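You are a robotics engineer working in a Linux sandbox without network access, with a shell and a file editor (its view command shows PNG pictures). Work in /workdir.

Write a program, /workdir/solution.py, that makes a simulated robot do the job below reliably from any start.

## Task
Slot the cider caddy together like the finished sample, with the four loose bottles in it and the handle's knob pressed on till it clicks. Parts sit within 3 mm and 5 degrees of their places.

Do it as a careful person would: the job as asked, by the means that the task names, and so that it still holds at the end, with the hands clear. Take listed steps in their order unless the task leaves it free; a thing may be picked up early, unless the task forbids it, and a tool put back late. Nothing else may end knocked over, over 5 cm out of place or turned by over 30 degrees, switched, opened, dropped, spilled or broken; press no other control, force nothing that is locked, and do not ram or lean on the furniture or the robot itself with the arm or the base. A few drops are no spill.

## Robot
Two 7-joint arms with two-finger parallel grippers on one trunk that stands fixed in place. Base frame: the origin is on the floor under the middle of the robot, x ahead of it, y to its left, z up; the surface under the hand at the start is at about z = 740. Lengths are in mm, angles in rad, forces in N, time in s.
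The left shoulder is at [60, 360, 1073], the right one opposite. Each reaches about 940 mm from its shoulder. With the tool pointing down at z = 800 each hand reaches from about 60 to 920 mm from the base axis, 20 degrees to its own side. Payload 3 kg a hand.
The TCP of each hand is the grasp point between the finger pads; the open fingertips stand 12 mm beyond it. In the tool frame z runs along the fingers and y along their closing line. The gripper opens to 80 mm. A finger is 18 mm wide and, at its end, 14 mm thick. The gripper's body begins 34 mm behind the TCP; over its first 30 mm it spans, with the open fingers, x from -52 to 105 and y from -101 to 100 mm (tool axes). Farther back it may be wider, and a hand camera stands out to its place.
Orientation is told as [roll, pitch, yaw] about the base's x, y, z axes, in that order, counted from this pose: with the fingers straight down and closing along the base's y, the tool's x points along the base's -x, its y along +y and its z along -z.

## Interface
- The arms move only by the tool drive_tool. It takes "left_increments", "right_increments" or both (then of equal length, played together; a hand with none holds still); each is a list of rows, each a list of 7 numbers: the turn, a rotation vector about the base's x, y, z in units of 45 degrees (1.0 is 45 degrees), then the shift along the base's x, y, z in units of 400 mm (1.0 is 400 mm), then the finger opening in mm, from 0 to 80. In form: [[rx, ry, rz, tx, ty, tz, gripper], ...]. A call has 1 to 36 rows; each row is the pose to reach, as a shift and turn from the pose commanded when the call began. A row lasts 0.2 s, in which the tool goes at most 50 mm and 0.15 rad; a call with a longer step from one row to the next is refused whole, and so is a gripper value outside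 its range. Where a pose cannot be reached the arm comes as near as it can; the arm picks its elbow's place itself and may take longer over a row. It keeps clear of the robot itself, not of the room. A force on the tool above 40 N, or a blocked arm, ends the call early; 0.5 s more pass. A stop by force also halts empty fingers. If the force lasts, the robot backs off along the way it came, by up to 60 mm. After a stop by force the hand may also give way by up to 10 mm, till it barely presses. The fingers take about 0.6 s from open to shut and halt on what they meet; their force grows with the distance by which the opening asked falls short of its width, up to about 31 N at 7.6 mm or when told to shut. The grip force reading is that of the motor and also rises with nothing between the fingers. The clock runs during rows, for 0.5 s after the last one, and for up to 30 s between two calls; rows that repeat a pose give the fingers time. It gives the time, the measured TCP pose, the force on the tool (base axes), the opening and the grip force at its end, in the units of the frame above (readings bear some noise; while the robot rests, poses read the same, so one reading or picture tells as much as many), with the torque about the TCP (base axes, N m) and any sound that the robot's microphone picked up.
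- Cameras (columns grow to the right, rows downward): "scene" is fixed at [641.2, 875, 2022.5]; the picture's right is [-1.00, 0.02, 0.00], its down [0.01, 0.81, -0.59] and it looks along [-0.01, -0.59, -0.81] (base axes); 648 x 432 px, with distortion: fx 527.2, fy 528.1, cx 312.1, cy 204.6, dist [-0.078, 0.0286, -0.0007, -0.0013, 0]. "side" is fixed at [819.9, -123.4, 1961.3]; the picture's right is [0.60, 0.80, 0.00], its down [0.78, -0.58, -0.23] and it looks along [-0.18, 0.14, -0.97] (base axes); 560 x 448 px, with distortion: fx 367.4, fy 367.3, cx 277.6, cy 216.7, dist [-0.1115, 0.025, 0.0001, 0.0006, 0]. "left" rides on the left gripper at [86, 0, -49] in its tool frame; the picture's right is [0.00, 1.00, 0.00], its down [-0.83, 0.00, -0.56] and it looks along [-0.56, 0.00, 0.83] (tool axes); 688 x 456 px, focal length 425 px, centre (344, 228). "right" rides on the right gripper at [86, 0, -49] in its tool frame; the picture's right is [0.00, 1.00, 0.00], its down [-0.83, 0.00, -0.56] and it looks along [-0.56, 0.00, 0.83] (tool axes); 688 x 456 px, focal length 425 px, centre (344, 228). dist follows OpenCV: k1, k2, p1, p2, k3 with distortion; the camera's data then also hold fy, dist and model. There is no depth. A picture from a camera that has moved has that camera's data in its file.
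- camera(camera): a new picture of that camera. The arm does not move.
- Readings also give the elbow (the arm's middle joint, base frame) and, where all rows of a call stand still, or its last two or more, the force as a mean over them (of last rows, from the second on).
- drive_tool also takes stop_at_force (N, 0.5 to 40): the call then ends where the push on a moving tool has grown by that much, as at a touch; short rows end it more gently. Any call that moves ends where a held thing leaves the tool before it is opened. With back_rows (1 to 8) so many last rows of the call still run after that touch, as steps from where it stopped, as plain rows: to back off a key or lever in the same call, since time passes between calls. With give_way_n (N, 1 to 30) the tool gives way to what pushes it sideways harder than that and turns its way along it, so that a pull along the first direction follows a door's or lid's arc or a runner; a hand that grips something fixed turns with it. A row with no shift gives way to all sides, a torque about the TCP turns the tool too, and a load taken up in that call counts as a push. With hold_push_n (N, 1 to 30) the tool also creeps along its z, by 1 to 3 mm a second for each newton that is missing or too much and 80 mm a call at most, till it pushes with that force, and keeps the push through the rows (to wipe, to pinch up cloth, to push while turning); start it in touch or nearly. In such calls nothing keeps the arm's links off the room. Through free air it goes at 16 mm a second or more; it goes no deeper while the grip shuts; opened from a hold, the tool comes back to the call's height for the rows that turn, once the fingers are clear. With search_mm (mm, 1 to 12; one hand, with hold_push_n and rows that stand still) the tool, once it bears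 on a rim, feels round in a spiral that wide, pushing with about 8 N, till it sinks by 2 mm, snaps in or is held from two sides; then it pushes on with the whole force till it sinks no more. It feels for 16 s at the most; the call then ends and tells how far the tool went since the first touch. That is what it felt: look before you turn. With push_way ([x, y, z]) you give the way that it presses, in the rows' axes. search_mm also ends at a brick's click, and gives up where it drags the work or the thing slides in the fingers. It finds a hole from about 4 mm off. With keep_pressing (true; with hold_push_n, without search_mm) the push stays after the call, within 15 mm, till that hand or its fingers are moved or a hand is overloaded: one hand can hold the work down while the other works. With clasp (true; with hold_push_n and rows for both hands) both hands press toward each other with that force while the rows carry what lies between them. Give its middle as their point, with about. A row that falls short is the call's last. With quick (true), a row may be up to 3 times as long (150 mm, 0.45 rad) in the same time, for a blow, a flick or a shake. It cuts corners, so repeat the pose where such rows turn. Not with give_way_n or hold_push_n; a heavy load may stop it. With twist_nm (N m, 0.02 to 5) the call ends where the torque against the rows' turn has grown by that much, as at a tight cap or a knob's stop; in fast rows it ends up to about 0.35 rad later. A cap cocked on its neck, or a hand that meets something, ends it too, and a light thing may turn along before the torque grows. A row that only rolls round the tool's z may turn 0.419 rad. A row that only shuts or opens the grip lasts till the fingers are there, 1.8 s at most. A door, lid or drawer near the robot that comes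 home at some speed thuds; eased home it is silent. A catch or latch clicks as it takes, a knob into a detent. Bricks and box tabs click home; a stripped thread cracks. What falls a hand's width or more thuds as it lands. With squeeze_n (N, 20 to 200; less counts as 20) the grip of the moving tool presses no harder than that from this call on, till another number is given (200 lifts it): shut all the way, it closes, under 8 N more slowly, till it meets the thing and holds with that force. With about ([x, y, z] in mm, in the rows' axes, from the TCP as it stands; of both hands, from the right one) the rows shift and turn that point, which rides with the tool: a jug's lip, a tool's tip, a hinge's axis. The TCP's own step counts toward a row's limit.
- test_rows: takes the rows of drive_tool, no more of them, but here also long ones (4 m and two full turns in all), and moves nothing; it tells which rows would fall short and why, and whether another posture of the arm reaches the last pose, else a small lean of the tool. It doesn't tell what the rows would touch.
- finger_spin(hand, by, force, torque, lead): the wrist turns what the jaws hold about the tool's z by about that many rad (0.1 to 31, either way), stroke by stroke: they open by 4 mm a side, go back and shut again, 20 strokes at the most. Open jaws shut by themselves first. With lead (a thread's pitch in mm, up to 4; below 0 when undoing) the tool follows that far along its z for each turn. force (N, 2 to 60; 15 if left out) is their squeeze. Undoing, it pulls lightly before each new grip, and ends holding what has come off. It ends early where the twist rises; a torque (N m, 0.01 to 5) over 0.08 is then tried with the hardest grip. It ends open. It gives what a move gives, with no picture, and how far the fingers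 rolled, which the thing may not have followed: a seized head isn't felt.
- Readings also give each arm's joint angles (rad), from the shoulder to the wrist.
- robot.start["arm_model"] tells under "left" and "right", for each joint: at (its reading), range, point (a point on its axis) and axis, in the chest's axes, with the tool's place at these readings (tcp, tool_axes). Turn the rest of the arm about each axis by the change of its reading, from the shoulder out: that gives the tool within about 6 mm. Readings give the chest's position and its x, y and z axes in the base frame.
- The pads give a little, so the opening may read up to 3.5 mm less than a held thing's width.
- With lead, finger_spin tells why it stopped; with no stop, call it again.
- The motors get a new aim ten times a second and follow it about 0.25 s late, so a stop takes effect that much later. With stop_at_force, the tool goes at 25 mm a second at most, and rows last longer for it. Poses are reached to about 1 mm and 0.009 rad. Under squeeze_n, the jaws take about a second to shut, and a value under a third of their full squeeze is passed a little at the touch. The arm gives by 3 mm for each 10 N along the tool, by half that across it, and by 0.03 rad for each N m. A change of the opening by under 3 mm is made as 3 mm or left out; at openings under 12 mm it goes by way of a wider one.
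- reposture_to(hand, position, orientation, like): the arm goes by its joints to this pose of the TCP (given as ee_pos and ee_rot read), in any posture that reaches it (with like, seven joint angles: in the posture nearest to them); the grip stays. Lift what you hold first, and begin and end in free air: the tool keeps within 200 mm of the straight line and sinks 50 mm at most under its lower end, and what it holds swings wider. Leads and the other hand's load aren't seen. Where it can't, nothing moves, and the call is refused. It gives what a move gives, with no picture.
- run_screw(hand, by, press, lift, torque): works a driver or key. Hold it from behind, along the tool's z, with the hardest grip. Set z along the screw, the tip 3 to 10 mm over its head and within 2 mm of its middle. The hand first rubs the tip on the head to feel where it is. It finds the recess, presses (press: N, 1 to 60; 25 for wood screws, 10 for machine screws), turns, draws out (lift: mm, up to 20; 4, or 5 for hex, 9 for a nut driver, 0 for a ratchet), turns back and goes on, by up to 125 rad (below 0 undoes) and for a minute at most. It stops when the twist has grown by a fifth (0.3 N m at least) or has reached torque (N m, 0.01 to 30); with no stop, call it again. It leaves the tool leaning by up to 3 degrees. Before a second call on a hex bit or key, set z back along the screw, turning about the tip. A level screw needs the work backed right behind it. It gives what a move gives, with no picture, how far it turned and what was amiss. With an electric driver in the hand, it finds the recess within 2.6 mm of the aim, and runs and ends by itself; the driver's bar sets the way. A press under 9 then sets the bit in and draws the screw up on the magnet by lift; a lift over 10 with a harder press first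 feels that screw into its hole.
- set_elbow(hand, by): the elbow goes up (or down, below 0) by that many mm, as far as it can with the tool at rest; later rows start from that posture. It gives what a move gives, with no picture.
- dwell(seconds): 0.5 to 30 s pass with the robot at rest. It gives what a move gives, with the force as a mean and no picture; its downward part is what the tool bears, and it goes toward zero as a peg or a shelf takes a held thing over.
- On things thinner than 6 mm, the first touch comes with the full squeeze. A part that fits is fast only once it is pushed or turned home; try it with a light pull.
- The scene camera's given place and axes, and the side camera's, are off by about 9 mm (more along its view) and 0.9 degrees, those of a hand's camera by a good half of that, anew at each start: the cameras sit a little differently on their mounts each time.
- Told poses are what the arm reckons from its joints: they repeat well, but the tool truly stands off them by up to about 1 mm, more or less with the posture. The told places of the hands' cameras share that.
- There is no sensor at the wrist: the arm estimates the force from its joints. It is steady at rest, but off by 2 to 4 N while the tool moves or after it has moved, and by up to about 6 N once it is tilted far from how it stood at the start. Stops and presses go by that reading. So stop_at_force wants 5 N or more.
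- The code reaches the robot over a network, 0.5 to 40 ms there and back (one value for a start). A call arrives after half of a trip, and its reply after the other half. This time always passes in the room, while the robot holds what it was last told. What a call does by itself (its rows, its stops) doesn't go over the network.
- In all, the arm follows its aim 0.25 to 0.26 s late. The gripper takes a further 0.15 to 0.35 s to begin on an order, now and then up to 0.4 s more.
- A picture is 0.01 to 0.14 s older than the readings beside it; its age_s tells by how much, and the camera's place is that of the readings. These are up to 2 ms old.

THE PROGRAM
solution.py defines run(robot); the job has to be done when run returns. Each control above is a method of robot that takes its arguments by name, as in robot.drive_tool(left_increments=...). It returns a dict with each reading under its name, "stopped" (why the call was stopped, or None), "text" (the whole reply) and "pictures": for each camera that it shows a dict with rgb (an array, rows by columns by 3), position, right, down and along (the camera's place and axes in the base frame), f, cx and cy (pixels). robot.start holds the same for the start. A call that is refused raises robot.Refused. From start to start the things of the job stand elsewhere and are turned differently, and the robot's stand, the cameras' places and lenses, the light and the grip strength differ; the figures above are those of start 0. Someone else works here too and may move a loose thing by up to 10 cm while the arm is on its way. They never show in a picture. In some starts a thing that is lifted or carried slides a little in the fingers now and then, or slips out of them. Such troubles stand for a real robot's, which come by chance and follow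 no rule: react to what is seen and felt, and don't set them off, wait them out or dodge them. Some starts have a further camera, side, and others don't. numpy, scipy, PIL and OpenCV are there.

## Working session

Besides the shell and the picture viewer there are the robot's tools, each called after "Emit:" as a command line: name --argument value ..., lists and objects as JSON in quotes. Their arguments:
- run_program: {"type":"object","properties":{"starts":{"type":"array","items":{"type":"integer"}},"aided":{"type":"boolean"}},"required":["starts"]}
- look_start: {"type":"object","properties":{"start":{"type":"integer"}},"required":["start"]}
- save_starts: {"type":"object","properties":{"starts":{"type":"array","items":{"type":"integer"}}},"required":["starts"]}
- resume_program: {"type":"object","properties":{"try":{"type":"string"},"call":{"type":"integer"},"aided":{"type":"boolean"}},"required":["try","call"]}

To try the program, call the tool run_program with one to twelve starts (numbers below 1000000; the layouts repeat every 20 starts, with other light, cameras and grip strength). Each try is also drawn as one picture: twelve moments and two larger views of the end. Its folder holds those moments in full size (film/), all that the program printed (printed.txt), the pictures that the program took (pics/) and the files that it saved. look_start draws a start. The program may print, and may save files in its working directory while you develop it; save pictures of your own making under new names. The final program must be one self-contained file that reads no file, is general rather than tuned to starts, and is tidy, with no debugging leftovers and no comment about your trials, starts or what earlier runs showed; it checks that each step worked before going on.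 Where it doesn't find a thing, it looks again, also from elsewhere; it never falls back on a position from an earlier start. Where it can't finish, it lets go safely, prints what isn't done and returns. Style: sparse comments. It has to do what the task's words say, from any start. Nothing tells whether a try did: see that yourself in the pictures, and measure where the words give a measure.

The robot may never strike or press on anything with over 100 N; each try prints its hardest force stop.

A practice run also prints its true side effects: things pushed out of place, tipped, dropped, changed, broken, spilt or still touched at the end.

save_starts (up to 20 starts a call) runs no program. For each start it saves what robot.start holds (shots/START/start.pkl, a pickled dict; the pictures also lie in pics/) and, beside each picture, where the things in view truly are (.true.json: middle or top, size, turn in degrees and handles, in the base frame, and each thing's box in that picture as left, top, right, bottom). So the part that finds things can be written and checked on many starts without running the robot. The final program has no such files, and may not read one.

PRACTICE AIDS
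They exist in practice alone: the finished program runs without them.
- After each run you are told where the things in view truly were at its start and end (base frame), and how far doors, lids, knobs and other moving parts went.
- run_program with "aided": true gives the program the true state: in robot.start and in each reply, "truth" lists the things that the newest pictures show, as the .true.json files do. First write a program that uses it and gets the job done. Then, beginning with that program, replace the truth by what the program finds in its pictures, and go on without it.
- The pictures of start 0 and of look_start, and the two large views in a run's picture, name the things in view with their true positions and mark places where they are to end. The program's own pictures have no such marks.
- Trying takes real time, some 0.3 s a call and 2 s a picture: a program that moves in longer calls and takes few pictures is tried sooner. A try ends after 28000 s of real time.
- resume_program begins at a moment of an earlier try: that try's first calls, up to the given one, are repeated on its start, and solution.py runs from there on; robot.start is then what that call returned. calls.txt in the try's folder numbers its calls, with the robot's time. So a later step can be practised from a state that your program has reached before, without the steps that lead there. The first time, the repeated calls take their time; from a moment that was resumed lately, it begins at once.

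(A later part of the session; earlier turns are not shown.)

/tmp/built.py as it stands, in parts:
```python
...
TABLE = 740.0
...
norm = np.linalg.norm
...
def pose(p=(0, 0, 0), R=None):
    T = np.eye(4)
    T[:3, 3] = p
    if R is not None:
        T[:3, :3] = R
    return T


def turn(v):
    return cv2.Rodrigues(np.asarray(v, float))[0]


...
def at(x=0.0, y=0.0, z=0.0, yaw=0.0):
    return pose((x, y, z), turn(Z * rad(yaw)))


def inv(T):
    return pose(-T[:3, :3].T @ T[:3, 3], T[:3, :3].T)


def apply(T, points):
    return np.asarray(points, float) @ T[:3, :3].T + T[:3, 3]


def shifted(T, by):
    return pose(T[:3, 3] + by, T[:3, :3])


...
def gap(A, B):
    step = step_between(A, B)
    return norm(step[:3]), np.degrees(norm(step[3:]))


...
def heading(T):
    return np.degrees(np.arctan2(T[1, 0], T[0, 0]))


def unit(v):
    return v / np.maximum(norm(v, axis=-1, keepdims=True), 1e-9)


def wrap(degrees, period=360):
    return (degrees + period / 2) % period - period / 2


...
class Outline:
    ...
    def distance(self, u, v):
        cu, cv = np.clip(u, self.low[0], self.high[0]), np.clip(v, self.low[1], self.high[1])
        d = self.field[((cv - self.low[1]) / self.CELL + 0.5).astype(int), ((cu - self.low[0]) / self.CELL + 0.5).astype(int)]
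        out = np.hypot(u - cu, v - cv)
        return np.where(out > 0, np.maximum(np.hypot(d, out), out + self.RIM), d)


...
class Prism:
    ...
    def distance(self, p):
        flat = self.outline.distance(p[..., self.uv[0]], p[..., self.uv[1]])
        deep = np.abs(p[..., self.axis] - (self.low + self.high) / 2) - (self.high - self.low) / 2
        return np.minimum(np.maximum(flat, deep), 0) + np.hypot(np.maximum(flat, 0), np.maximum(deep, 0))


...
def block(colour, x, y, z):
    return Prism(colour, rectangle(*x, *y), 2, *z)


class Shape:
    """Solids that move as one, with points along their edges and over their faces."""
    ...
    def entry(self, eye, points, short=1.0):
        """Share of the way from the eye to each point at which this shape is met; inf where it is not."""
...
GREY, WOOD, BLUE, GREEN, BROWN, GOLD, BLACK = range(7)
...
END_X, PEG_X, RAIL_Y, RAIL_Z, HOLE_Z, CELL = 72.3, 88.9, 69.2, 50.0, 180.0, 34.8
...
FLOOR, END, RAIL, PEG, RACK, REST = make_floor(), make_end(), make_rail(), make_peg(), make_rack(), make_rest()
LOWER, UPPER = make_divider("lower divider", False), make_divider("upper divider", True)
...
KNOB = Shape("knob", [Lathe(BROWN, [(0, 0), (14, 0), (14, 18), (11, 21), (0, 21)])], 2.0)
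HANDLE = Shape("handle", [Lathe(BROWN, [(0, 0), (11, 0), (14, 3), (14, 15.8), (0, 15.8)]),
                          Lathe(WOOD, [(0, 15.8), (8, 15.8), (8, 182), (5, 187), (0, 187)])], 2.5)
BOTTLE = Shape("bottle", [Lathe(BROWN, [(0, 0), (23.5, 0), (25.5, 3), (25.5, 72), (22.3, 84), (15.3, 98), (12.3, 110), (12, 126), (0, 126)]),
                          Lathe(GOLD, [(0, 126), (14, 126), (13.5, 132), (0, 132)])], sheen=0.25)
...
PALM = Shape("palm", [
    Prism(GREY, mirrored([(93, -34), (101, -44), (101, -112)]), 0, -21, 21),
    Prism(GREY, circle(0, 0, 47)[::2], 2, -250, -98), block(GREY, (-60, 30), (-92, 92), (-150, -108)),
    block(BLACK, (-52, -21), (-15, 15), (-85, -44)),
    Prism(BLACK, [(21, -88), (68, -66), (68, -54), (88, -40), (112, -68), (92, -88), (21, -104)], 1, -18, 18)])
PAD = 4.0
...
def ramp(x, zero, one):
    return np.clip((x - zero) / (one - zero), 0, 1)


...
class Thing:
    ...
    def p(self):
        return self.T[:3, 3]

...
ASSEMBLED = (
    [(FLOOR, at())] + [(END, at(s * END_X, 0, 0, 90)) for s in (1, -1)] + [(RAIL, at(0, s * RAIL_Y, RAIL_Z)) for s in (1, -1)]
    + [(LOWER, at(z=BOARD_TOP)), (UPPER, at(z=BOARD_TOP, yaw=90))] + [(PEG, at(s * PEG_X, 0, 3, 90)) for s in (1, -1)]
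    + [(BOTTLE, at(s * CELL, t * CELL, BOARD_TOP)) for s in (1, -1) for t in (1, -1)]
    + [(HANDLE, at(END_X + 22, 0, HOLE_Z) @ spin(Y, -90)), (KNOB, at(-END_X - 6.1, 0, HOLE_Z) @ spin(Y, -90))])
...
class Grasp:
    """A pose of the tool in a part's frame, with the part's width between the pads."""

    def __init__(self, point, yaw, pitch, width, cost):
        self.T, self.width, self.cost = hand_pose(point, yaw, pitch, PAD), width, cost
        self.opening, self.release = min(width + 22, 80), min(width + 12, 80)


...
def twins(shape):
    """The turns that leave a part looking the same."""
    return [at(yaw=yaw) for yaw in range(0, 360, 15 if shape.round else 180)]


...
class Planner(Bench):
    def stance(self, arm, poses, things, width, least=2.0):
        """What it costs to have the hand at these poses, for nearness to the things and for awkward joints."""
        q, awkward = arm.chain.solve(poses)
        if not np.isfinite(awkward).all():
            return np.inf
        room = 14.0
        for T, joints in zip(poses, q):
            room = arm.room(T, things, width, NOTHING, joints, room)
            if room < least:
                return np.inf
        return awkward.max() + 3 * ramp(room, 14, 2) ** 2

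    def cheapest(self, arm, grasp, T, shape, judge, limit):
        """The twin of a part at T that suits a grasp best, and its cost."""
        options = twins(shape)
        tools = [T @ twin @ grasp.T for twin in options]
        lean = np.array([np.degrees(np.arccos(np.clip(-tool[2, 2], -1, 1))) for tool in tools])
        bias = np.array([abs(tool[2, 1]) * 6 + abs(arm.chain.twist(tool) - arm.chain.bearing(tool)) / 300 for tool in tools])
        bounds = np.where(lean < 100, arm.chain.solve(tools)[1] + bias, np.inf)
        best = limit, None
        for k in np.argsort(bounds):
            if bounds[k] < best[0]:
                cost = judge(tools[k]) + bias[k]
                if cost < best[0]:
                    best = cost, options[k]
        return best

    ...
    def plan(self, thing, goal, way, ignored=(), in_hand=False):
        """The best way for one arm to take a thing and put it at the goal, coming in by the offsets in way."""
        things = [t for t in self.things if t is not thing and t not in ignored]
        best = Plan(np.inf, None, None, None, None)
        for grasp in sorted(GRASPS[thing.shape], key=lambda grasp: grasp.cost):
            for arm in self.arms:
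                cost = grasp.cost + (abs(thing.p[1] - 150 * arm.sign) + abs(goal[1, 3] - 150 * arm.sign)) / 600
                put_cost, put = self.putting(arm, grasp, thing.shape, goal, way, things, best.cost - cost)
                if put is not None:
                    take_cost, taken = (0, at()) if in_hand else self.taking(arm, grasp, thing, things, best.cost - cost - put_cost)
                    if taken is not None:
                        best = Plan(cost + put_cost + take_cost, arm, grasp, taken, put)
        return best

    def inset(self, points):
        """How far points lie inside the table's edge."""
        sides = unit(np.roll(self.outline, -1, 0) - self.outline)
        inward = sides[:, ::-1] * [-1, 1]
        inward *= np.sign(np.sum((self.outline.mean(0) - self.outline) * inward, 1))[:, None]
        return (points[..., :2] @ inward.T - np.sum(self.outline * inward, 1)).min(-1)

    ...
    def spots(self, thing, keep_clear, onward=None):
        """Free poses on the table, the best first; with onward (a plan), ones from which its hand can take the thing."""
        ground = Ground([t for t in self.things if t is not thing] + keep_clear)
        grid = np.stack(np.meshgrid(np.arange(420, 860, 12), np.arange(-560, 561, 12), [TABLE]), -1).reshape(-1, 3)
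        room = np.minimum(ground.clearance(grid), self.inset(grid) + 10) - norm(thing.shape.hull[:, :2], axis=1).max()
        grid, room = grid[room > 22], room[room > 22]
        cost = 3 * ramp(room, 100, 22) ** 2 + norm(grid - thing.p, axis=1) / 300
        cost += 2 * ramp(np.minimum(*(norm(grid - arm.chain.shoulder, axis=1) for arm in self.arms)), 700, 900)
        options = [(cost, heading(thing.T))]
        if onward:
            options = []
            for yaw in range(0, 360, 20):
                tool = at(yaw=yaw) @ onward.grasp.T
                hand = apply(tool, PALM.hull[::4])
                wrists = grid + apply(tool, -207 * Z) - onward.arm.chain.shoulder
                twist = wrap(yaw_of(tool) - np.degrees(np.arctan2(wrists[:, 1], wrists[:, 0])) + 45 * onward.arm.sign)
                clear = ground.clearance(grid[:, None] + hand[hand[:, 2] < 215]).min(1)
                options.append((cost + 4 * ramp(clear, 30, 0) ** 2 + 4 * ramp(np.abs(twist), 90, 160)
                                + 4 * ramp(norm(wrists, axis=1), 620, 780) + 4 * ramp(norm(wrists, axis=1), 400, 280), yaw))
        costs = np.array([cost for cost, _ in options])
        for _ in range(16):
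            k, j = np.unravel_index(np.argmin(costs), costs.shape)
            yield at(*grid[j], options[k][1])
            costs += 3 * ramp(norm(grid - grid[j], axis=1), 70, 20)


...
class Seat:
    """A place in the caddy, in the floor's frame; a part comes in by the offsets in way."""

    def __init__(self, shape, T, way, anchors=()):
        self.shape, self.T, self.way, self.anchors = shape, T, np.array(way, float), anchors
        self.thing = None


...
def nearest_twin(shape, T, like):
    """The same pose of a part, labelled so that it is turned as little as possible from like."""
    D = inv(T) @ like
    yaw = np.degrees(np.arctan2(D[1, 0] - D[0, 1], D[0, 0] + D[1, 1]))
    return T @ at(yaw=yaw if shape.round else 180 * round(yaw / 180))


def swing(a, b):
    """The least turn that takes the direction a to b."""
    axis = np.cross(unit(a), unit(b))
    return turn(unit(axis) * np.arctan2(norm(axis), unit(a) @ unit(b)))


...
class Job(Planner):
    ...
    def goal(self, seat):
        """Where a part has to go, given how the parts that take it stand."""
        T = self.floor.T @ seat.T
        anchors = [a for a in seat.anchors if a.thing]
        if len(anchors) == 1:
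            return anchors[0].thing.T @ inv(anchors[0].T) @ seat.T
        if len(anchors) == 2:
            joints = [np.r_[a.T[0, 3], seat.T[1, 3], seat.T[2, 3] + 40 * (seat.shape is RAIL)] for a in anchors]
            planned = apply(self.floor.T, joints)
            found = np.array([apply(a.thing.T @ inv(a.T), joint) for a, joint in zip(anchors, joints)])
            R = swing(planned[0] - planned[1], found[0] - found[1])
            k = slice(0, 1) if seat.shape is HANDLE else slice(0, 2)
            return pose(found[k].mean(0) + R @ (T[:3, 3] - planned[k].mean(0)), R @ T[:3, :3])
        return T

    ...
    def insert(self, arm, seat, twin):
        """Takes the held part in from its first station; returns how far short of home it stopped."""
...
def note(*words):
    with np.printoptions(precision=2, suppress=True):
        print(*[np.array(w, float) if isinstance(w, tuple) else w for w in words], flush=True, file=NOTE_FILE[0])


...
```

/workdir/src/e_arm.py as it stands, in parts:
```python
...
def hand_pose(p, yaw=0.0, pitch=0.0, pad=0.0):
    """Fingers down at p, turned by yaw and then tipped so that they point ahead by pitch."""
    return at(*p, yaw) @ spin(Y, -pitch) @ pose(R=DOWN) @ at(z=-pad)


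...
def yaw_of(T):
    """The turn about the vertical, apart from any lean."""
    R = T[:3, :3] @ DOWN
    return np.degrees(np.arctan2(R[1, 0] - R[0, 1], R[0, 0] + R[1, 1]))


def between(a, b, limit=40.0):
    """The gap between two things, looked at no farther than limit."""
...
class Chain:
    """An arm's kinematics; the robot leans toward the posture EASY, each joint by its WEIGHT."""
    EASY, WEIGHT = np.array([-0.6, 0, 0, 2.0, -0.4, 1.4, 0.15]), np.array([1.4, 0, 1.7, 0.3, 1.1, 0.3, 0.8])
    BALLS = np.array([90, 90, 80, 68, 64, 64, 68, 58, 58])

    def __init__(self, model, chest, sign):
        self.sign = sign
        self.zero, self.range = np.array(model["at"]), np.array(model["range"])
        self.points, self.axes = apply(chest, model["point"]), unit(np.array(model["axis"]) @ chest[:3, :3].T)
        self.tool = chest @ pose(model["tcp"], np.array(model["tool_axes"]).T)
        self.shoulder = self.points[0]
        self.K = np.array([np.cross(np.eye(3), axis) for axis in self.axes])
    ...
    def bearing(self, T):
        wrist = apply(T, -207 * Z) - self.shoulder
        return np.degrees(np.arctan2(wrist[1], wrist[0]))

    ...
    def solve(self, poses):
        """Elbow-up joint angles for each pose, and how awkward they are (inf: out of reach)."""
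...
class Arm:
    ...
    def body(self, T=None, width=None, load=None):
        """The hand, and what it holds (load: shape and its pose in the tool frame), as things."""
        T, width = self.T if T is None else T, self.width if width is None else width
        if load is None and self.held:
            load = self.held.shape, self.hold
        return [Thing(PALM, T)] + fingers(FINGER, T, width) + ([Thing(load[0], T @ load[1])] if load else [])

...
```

```bash
cd /workdir && sed -i 's/\[90, 90, 80, 68, 64, 64, 68, 58, 58\]/[90, 90, 80, 68, 62, 62, 62, 54, 56]/' src/e_arm.py && cat > src/g_plan.py <<'E'


# ---------------------------------------------------------------- planning

class Grasp:
    """A pose of the tool in a part's frame, with the part's width between the pads."""

    def __init__(self, point, yaw, pitch, width, cost, shy=0.0):
        self.T, self.width, self.cost = hand_pose(point, yaw, pitch, PAD + shy), width, cost
        self.opening, self.release = min(width + 22, 80), min(width + 12, 80)


def fan(points, pitches, width, yaw=0, easy=0, cost=0.0, shy=0.0):
    return [Grasp(point, yaw, sign * pitch, width, cost + abs(pitch - easy) / 50, shy)
            for point in points for pitch in pitches for sign in ((1, -1) if pitch else (1,))]


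DIVIDER_GRASPS = (fan([(21, 0, 49), (-21, 0, 49)], (0, 15, 30), 8) + fan([(42, 0, 49), (-42, 0, 49)], (0, 15, 30, 42), 8, cost=0.3)
                  + fan([(52, 0, 50), (-52, 0, 50)], (0, 20, 40, 55), 8, cost=1.2))
GRASPS = {
    FLOOR: fan([(81, 0, 21), (-81, 0, 21)], (0, 15), 44),
    END: fan([(0, 0, 194)], (0, 15, 30), 12),
    RAIL: fan([(19, 0, 44), (-19, 0, 44)], (0, 8, 20), 8) + fan([(38, 0, 42), (-38, 0, 42)], (0, 15, 30), 8, cost=1.0),
    LOWER: DIVIDER_GRASPS,
    UPPER: DIVIDER_GRASPS,
    PEG: (fan([(0, 0, 42)], (0, 20, 40), 26, 90) + fan([(0, 6, 45), (0, -6, 45)], (38, 41, 44, 59, 63), 26, 90)
          + fan([(0, 0, 42)], (0, 20, 40), 20, cost=0.3)),
    BOTTLE: fan([(0, 0, 122)], (0, 15, 25, 35), 28),
    KNOB: fan([(0, 0, 13)], (0,), 28) + fan([(0, 0, 15)], (20, 35), 28),
    HANDLE: fan([(0, 0, 3.2)], (90,), 28, easy=90),
}
SMALL = PEG, KNOB, BOTTLE
NOTHING = ()
UP = np.array([[0, 0, 25.0]])


class Seat:
    """A place in the caddy, in the floor's frame; a part comes in by the offsets in way."""

    def __init__(self, shape, T, way, stage):
        self.shape, self.T, self.way, self.stage = shape, T, np.array(way, float), stage
        self.thing, self.anchors = None, []


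def make_seats():
    seats = []
    for shape, T in ASSEMBLED[1:]:
        x, y = np.sign(T[:2, 3])
        stage, way = {LOWER: (0, [(0, 0, 22), (0, 0, 8)]), UPPER: (1, [(0, 0, 80), (0, 0, 66)]),
                      END: (2, [(58 * x, 0, 42), (55 * x, 0, 6)]), PEG: (3, [(14 * x, 0, 42), (0, 0, 31)]),
                      RAIL: (3, [(0, 14 * y, 74), (0, 0, 56)]), BOTTLE: (4, [(0, 0, 96), (0, 0, 80)]),
                      HANDLE: (5, [(195, 0, 0), (180, 0, 0), (37, 0, 0)]), KNOB: (6, [(-40, 0, 0), (-24, 0, 0)])}[shape]
        seats.append(Seat(shape, T, way, stage))
    for seat in seats:
        seat.anchors = [s for s in seats if s.shape is {UPPER: LOWER, RAIL: END, HANDLE: END, KNOB: HANDLE}.get(seat.shape)]
    return sorted(seats, key=lambda seat: (seat.stage, seat.shape is RAIL))


def twins(shape):
    """The turns that leave a part looking the same."""
    return [at(yaw=yaw) for yaw in range(0, 360, 15 if shape.round else 180)]


def nearest_twin(shape, T, like):
    """The same pose of a part, labelled so that it is turned as little as possible from like."""
    D = inv(T) @ like
    yaw = np.degrees(np.arctan2(D[1, 0] - D[0, 1], D[0, 0] + D[1, 1]))
    return T @ at(yaw=yaw if shape.round else 180 * round(yaw / 180))


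def swing(a, b):
    """The least turn that takes the direction a to b."""
    axis = np.cross(unit(a), unit(b))
    return turn(unit(axis) * np.arctan2(norm(axis), unit(a) @ unit(b)))


def backed(T, by):
    return T @ at(z=-by)


class Plan:
    """One arm takes thing @ taken with a grasp and leaves it at goal @ put."""

    def __init__(self, cost=np.inf, thing=None, arm=None, grasp=None, taken=None, put=None):
        self.cost, self.thing, self.arm, self.grasp, self.taken, self.put = cost, thing, arm, grasp, taken, put


class Ground:
    """Distances to the things, each taken as solid down to the table."""
    CELL, LOW, SIZE = 4.0, np.array([100, -760, TABLE]), np.array([250, 380, 56])

    def __init__(self, things):
        patches = [patch for t in things for patch in np.split(apply(t.T, t.shape.corners), t.shape.cuts)]
        height = np.full(self.SIZE[1::-1], -99, np.float32)
        for patch in sorted(patches, key=lambda patch: patch[:, 2].max()):
            cv2.fillPoly(height, [np.round((patch[:, :2] - self.LOW[:2]) / self.CELL).astype(np.int32)], patch[:, 2].max() - TABLE)
        level = np.array([cv2.distanceTransform((height < k * self.CELL).astype(np.uint8), cv2.DIST_L2, 5)
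                          for k in range(self.SIZE[2])]).clip(0, 99) ** 2
        self.field = level.copy()
        for k in (1, 2, 3, 5, 7, 10):
            np.minimum(self.field[k:], level[:-k] + k * k, out=self.field[k:])

    def clearance(self, points):
        i, j, k = np.moveaxis(np.clip((points - self.LOW) / self.CELL + 0.5, 0, self.SIZE - 1).astype(int), -1, 0)
        return np.sqrt(self.field[k, j, i]) * self.CELL


def sheet(x, y, z, step=12):
    return np.stack(np.meshgrid(np.linspace(-x, x, int(2 * x / step) + 1), np.linspace(-y, y, int(2 * y / step) + 1), [z]), -1).reshape(-1, 3)


def lane(side, pitch):
    """Points of the hand as it puts a peg in."""
    hand = apply(at(yaw=90 - 90 * side) @ hand_pose((PEG_X + 6, 0, 48), 180 * (pitch > 0), pitch, PAD), PALM.hull)
    hand = hand[hand[:, 2] < 120]
    return hand[np.unique(np.round(hand / [24, 24, 10]), axis=0, return_index=True)[1]]


# The room that the work needs about the floor: for the ends, for the hand with a peg (either way up), for the hands above.
END_ROOM = sheet(135, 88, 0, 22)
LANES = [[lane(side, pitch) for pitch in (41, -59)] for side in (1, -1)]
HEAD_ROOM = np.r_[sheet(112, 112, 115, 40), sheet(100, 172, 125, 40), sheet(330, 100, 160, 40)]
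WORK = Shape("work", [block(GREY, (-150, 150), (-120, 120), (0, 200)), block(GREY, (-270, 270), (-100, 100), (0, 200))], 20)


class Planner(Bench):
    def __init__(self, robot):
        super().__init__(robot)
        self.seats, self.floor, self.site = make_seats(), None, None

    def caddy(self):
        return [self.floor] + [seat.thing for seat in self.seats if seat.thing]

    def loose(self, shape):
        return [t for t in super().loose(shape) if all(t is not seat.thing for seat in self.seats)]

    def small(self):
        return [t for shape in SMALL for t in self.loose(shape)]

    def open_seats(self):
        stage = min((seat.stage for seat in self.seats if not seat.thing), default=None)
        return [seat for seat in self.seats if seat.stage == stage and not seat.thing]

    def goal(self, seat):
        """Where a part has to go, given how the parts that take it stand."""
        T = self.floor.T @ seat.T
        anchors = [a for a in seat.anchors if a.thing]
        if len(anchors) == 1:
            return anchors[0].thing.T @ inv(anchors[0].T) @ seat.T
        if len(anchors) == 2:
            joints = [np.r_[a.T[0, 3], seat.T[1, 3], seat.T[2, 3] + 40 * (seat.shape is RAIL)] for a in anchors]
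            planned = apply(self.floor.T, joints)
            found = np.array([apply(a.thing.T @ inv(a.T), joint) for a, joint in zip(anchors, joints)])
            R = swing(planned[0] - planned[1], found[0] - found[1])
            k = slice(0, 1) if seat.shape is HANDLE else slice(0, 2)
            return pose(found[k].mean(0) + R @ (T[:3, 3] - planned[k].mean(0)), R @ T[:3, :3])
        return T

    def way(self, seat):
        return seat.way @ (self.goal(seat) @ inv(seat.T))[:3, :3].T

    def stance(self, arm, poses, things, width):
        """What it costs to have the hand at these poses, for nearness to the things and for awkward joints."""
        q, awkward = arm.chain.solve(poses)
        if not np.isfinite(awkward).all():
            return np.inf
        room = 14.0
        for T, joints in zip(poses, q):
            room = arm.room(T, things, width, NOTHING, joints, room)
            if room < 2:
                return np.inf
        return awkward.max() + 3.5 * ramp(room, 14, 2) ** 2

    def cheapest(self, arm, grasp, T, shape, judge, limit):
        """The twin of a part at T that suits a grasp best, and its cost."""
        options = [twin for twin in twins(shape) if (T @ twin @ grasp.T)[2, 2] < 0.17]
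        best = limit, None
        if options:
            tools = [T @ twin @ grasp.T for twin in options]
            bias = np.array([abs(tool[2, 1]) * 6 + abs(arm.chain.twist(tool) - arm.chain.bearing(tool)) / 300 for tool in tools])
            bounds = arm.chain.solve(tools)[1] + bias
            for k in np.argsort(bounds):
                if bounds[k] < best[0]:
                    cost = judge(tools[k]) + bias[k]
                    if cost < best[0]:
                        best = cost, options[k]
        return best

    @staticmethod
    def coming(tool):
        return [tool, backed(tool, 35), backed(tool, 75), shifted(tool, 40 * Z)]

    @staticmethod
    def going(tool, way):
        return [tool, shifted(tool, 40 * Z)] + [shifted(tool, step * share) for step in way for share in (0.5, 1)]

    def taking(self, arm, grasp, thing, things, limit=np.inf):
        def judge(tool):
            if arm.room(tool, [thing], grasp.opening, NOTHING, limit=3) < 2:
                return np.inf
            return self.stance(arm, self.coming(tool), things, grasp.opening)
        return self.cheapest(arm, grasp, thing.T, thing.shape, judge, limit)

    def putting(self, arm, grasp, shape, goal, way, things, limit=np.inf):
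        return self.cheapest(arm, grasp, goal, shape, lambda tool: self.stance(arm, self.going(tool, way), things, grasp.release), limit)

    def plan(self, thing, goal, way, ignored=(), in_hand=False, limit=9.0):
        """The best way for one arm to take a thing and put it at the goal, coming in by the offsets in way."""
        things = [t for t in self.things if t is not thing and t not in ignored]
        best = Plan(limit)
        path = [Thing(thing.shape, shifted(goal, step * share)) for step in way for share in (0, 0.5, 1)]
        if any(between(part, t, 3) < 3 for t in things if t not in self.caddy() for part in path):
            return best
        for grasp, arm in itertools.product(sorted(GRASPS[thing.shape], key=lambda grasp: grasp.cost), self.arms):
            cost = grasp.cost + (abs(thing.p[1] - 150 * arm.sign) + abs(goal[1, 3] - 150 * arm.sign)) / 600
            if cost < best.cost:
                put_cost, put = self.putting(arm, grasp, thing.shape, goal, way, things, best.cost - cost)
                if put is not None:
                    take_cost, taken = (0, at()) if in_hand else self.taking(arm, grasp, thing, things, best.cost - cost - put_cost)
                    if taken is not None:
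                        best = Plan(cost + put_cost + take_cost, thing, arm, grasp, taken, put)
        return best

    def plan_seat(self, seat, ignored=(), in_hand=False):
        """The best plan to fill a seat with one of the loose parts."""
        best, goal = Plan(9.0 + 3 * (seat.shape not in SMALL)), self.goal(seat)
        for thing in sorted(self.loose(seat.shape), key=lambda t: norm(t.p - goal[:3, 3]))[:1 if in_hand else None]:
            plan = self.plan(thing, goal, self.way(seat), ignored, in_hand, best.cost)
            best = plan if plan.arm else best
        return best

    def blockers(self, plan, goal, way):
        """The small things that stand in a plan's way."""
        arm, grasp = plan.arm, plan.grasp
        poses = self.coming(plan.thing.T @ plan.taken @ grasp.T) + self.going(goal @ plan.put @ grasp.T, way)
        load = plan.thing.shape, inv(grasp.T)
        return [t for t in self.small() if t is not plan.thing and any(
            between(part, t, 10) < 10 for T in poses for part in arm.body(T, grasp.opening, load))]

    def inset(self, points):
        """How far points lie inside the table's edge."""
        sides = unit(np.roll(self.outline, -1, 0) - self.outline)
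        inward = sides[:, ::-1] * [-1, 1]
        inward *= np.sign(np.sum((self.outline.mean(0) - self.outline) * inward, 1))[:, None]
        return (points[..., :2] @ inward.T - np.sum(self.outline * inward, 1)).min(-1)

    def crowd(self, site):
        """The small things that would be in the way of work at a site, or hard to get at beside it."""
        room = apply(site, np.concatenate([sheet(160, 135, 10), HEAD_ROOM] + [options[0] for options in LANES]))
        return [t for t in self.small() if t.distance(room).min() < 14]

    def sites(self):
        """Poses of the floor that leave room for the work, the best first; its x points to the left."""
        fixed = [t for t in self.things if t not in self.caddy() + self.small()]
        early, late = (Ground([t for t in fixed if t in self.sample or t.shape not in gone])
                       for gone in ((LOWER, UPPER), (LOWER, UPPER, END, RAIL)))
        present = at(*self.floor.p[:2], TABLE, 90 + wrap(heading(self.floor.T) - 90, 180))
        sites = np.array([present] + [at(x, y, TABLE, yaw) for x in range(470, 721, 8) for y in range(-160, 161, 8) for yaw in range(42, 139, 8)])
        costs = []
        for part in np.array_split(sites, 40):
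            def placed(points):
                return points @ part[:, :3, :3].transpose(0, 2, 1) + part[:, None, :3, 3]

            room = np.minimum(early.clearance(placed(END_ROOM)).min(1), late.clearance(placed(HEAD_ROOM)).min(1))
            edge = self.inset(placed(sheet(135, 88, 0, 170))).min(1)
            lanes = np.array([[late.clearance(placed(points)).min(1) for points in options] for options in LANES])
            costs += list(6 * ramp(room, 36, 0) ** 2 + 4 * ramp(edge, 30, 0) ** 2 + 50 * (np.minimum(room, edge) < 4)
                          + (4 * ramp(lanes, 20, 0) ** 2 + 20 * (lanes < 2) + [[0], [1]]).min(1).sum(0))
        yaws = np.array([heading(T) for T in sites])
        costs += ((yaws - 90) / 30) ** 2 + ((sites[:, 0, 3] - 570) / 110) ** 2 + (sites[:, 1, 3] / 130) ** 2
        costs[0] -= 0.8
        for k in np.argsort(costs)[:100]:
            costs[k] += 0.4 * (len(self.crowd(sites[k])) - 7)
        for _ in range(6):
            k = np.argmin(costs)
            note("site cost", costs[k])
            yield sites[k]
            costs += 5 * ramp(norm(sites[:, :2, 3] - sites[k, :2, 3], axis=1) + 2 * np.abs(yaws - yaws[k]), 60, 15)

    def rehearse(self, site):
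        """Plans the whole build at a site; returns the cost of its hardest step."""
        before, costs = {t: t.T for t in self.things}, [0.0]
        if not self.stands_at(site):
            costs.append(self.plan(self.floor, site, UP, self.small(), limit=20).cost)
        self.floor.T = site
        while self.open_seats() and max(costs) < 20:
            for seat in self.open_seats():
                plan = self.plan_seat(seat, self.small(), seat.shape in SMALL)
                if plan.arm:
                    plan.thing.T, seat.thing = self.goal(seat), plan.thing
                    costs.append(plan.cost)
                    break
            else:
                costs.append(30 - len(costs) / 2)
                note("stuck at", seat.shape.name)
        for seat in self.seats:
            seat.thing = None
        for thing, T in before.items():
            thing.T = T
        note("rehearsal", site[:3, 3], heading(site), np.array(costs))
        return max(costs)

    def stands_at(self, site):
        return np.all(np.array(gap(nearest_twin(FLOOR, self.floor.T, site), site)) < (5, 2.5))

    def choose_site(self):
        tried = []
        for site in self.sites():
            tried.append((self.rehearse(site) + 0.6 * len(tried), site))
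            if min(cost for cost, _ in tried) < 6.5 + 0.6 * len(tried):
                break
        return min(tried, key=lambda entry: entry[0])[1]

    def spots(self, thing, keep_clear, onward=None):
        """Free poses on the table, the best first; with onward (a plan), ones from which its hand can take the thing."""
        ground = Ground([t for t in self.things if t is not thing] + keep_clear)
        grid = np.stack(np.meshgrid(np.arange(420, 860, 12), np.arange(-560, 561, 12), [TABLE]), -1).reshape(-1, 3)
        room = np.minimum(ground.clearance(grid), self.inset(grid) + 10) - norm(thing.shape.hull[:, :2], axis=1).max()
        grid, room = grid[room > 22], room[room > 22]
        cost = 3 * ramp(room, 100, 22) ** 2 + norm(grid - thing.p, axis=1) / 300
        cost += 2 * ramp(np.minimum(*(norm(grid - arm.chain.shoulder, axis=1) for arm in self.arms)), 700, 900)
        options = [(cost, heading(thing.T))]
        if onward:
            options = []
            for yaw in range(0, 360, 20):
                tool = at(yaw=yaw) @ onward.grasp.T
                hand = np.concatenate([apply(backed(tool, by), PALM.hull[::8]) for by in (0, 50)])
                wrists = grid + apply(tool, -207 * Z) - onward.arm.chain.shoulder
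                twist = wrap(yaw_of(tool) - np.degrees(np.arctan2(wrists[:, 1], wrists[:, 0])) + 45 * onward.arm.sign)
                clear = ground.clearance(grid[:, None] + hand[hand[:, 2] < 215]).min(1)
                options.append((cost + 6 * ramp(clear, 30, 0) ** 2 + 4 * ramp(np.abs(twist), 90, 160)
                                + 4 * ramp(norm(wrists, axis=1), 620, 780) + 4 * ramp(norm(wrists, axis=1), 400, 280), yaw))
        costs = np.array([cost for cost, _ in options])
        for _ in range(24):
            k, j = np.unravel_index(np.argmin(costs), costs.shape)
            yield at(*grid[j], options[k][1])
            costs += 3 * ramp(norm(grid - grid[j], axis=1), 70, 20)
E
cat > /tmp/a.py <<'E'
import sys; sys.path.insert(0,'/workdir')
from dev import *
print([[len(x) for x in o] for o in LANES],len(END_ROOM),len(HEAD_ROOM))
for o in LANES[0]: print(o[np.argsort(o[:,2])[:3]])
E
python3 /tmp/a.py; cat mkworlds.py
```

```text
[[109, 142], [109, 142]] 117 192
[[190.18   7.5   23.47]
 [189.81 -18.    24.95]
 [189.81  18.    24.95]]
[[162.83 -10.5   28.15]
 [172.29 -15.    33.83]
 [172.29  15.    33.83]]
from dev import *
for s in range(1,12):
    vs,m,th=solved(s)
    print(s,[t.name[:3] for t in th])
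    pickle.dump(([(t.name,t.T) for t in th],None,table_outline(vs,th)),open(f'worlds/{s}.pkl','wb'))
```

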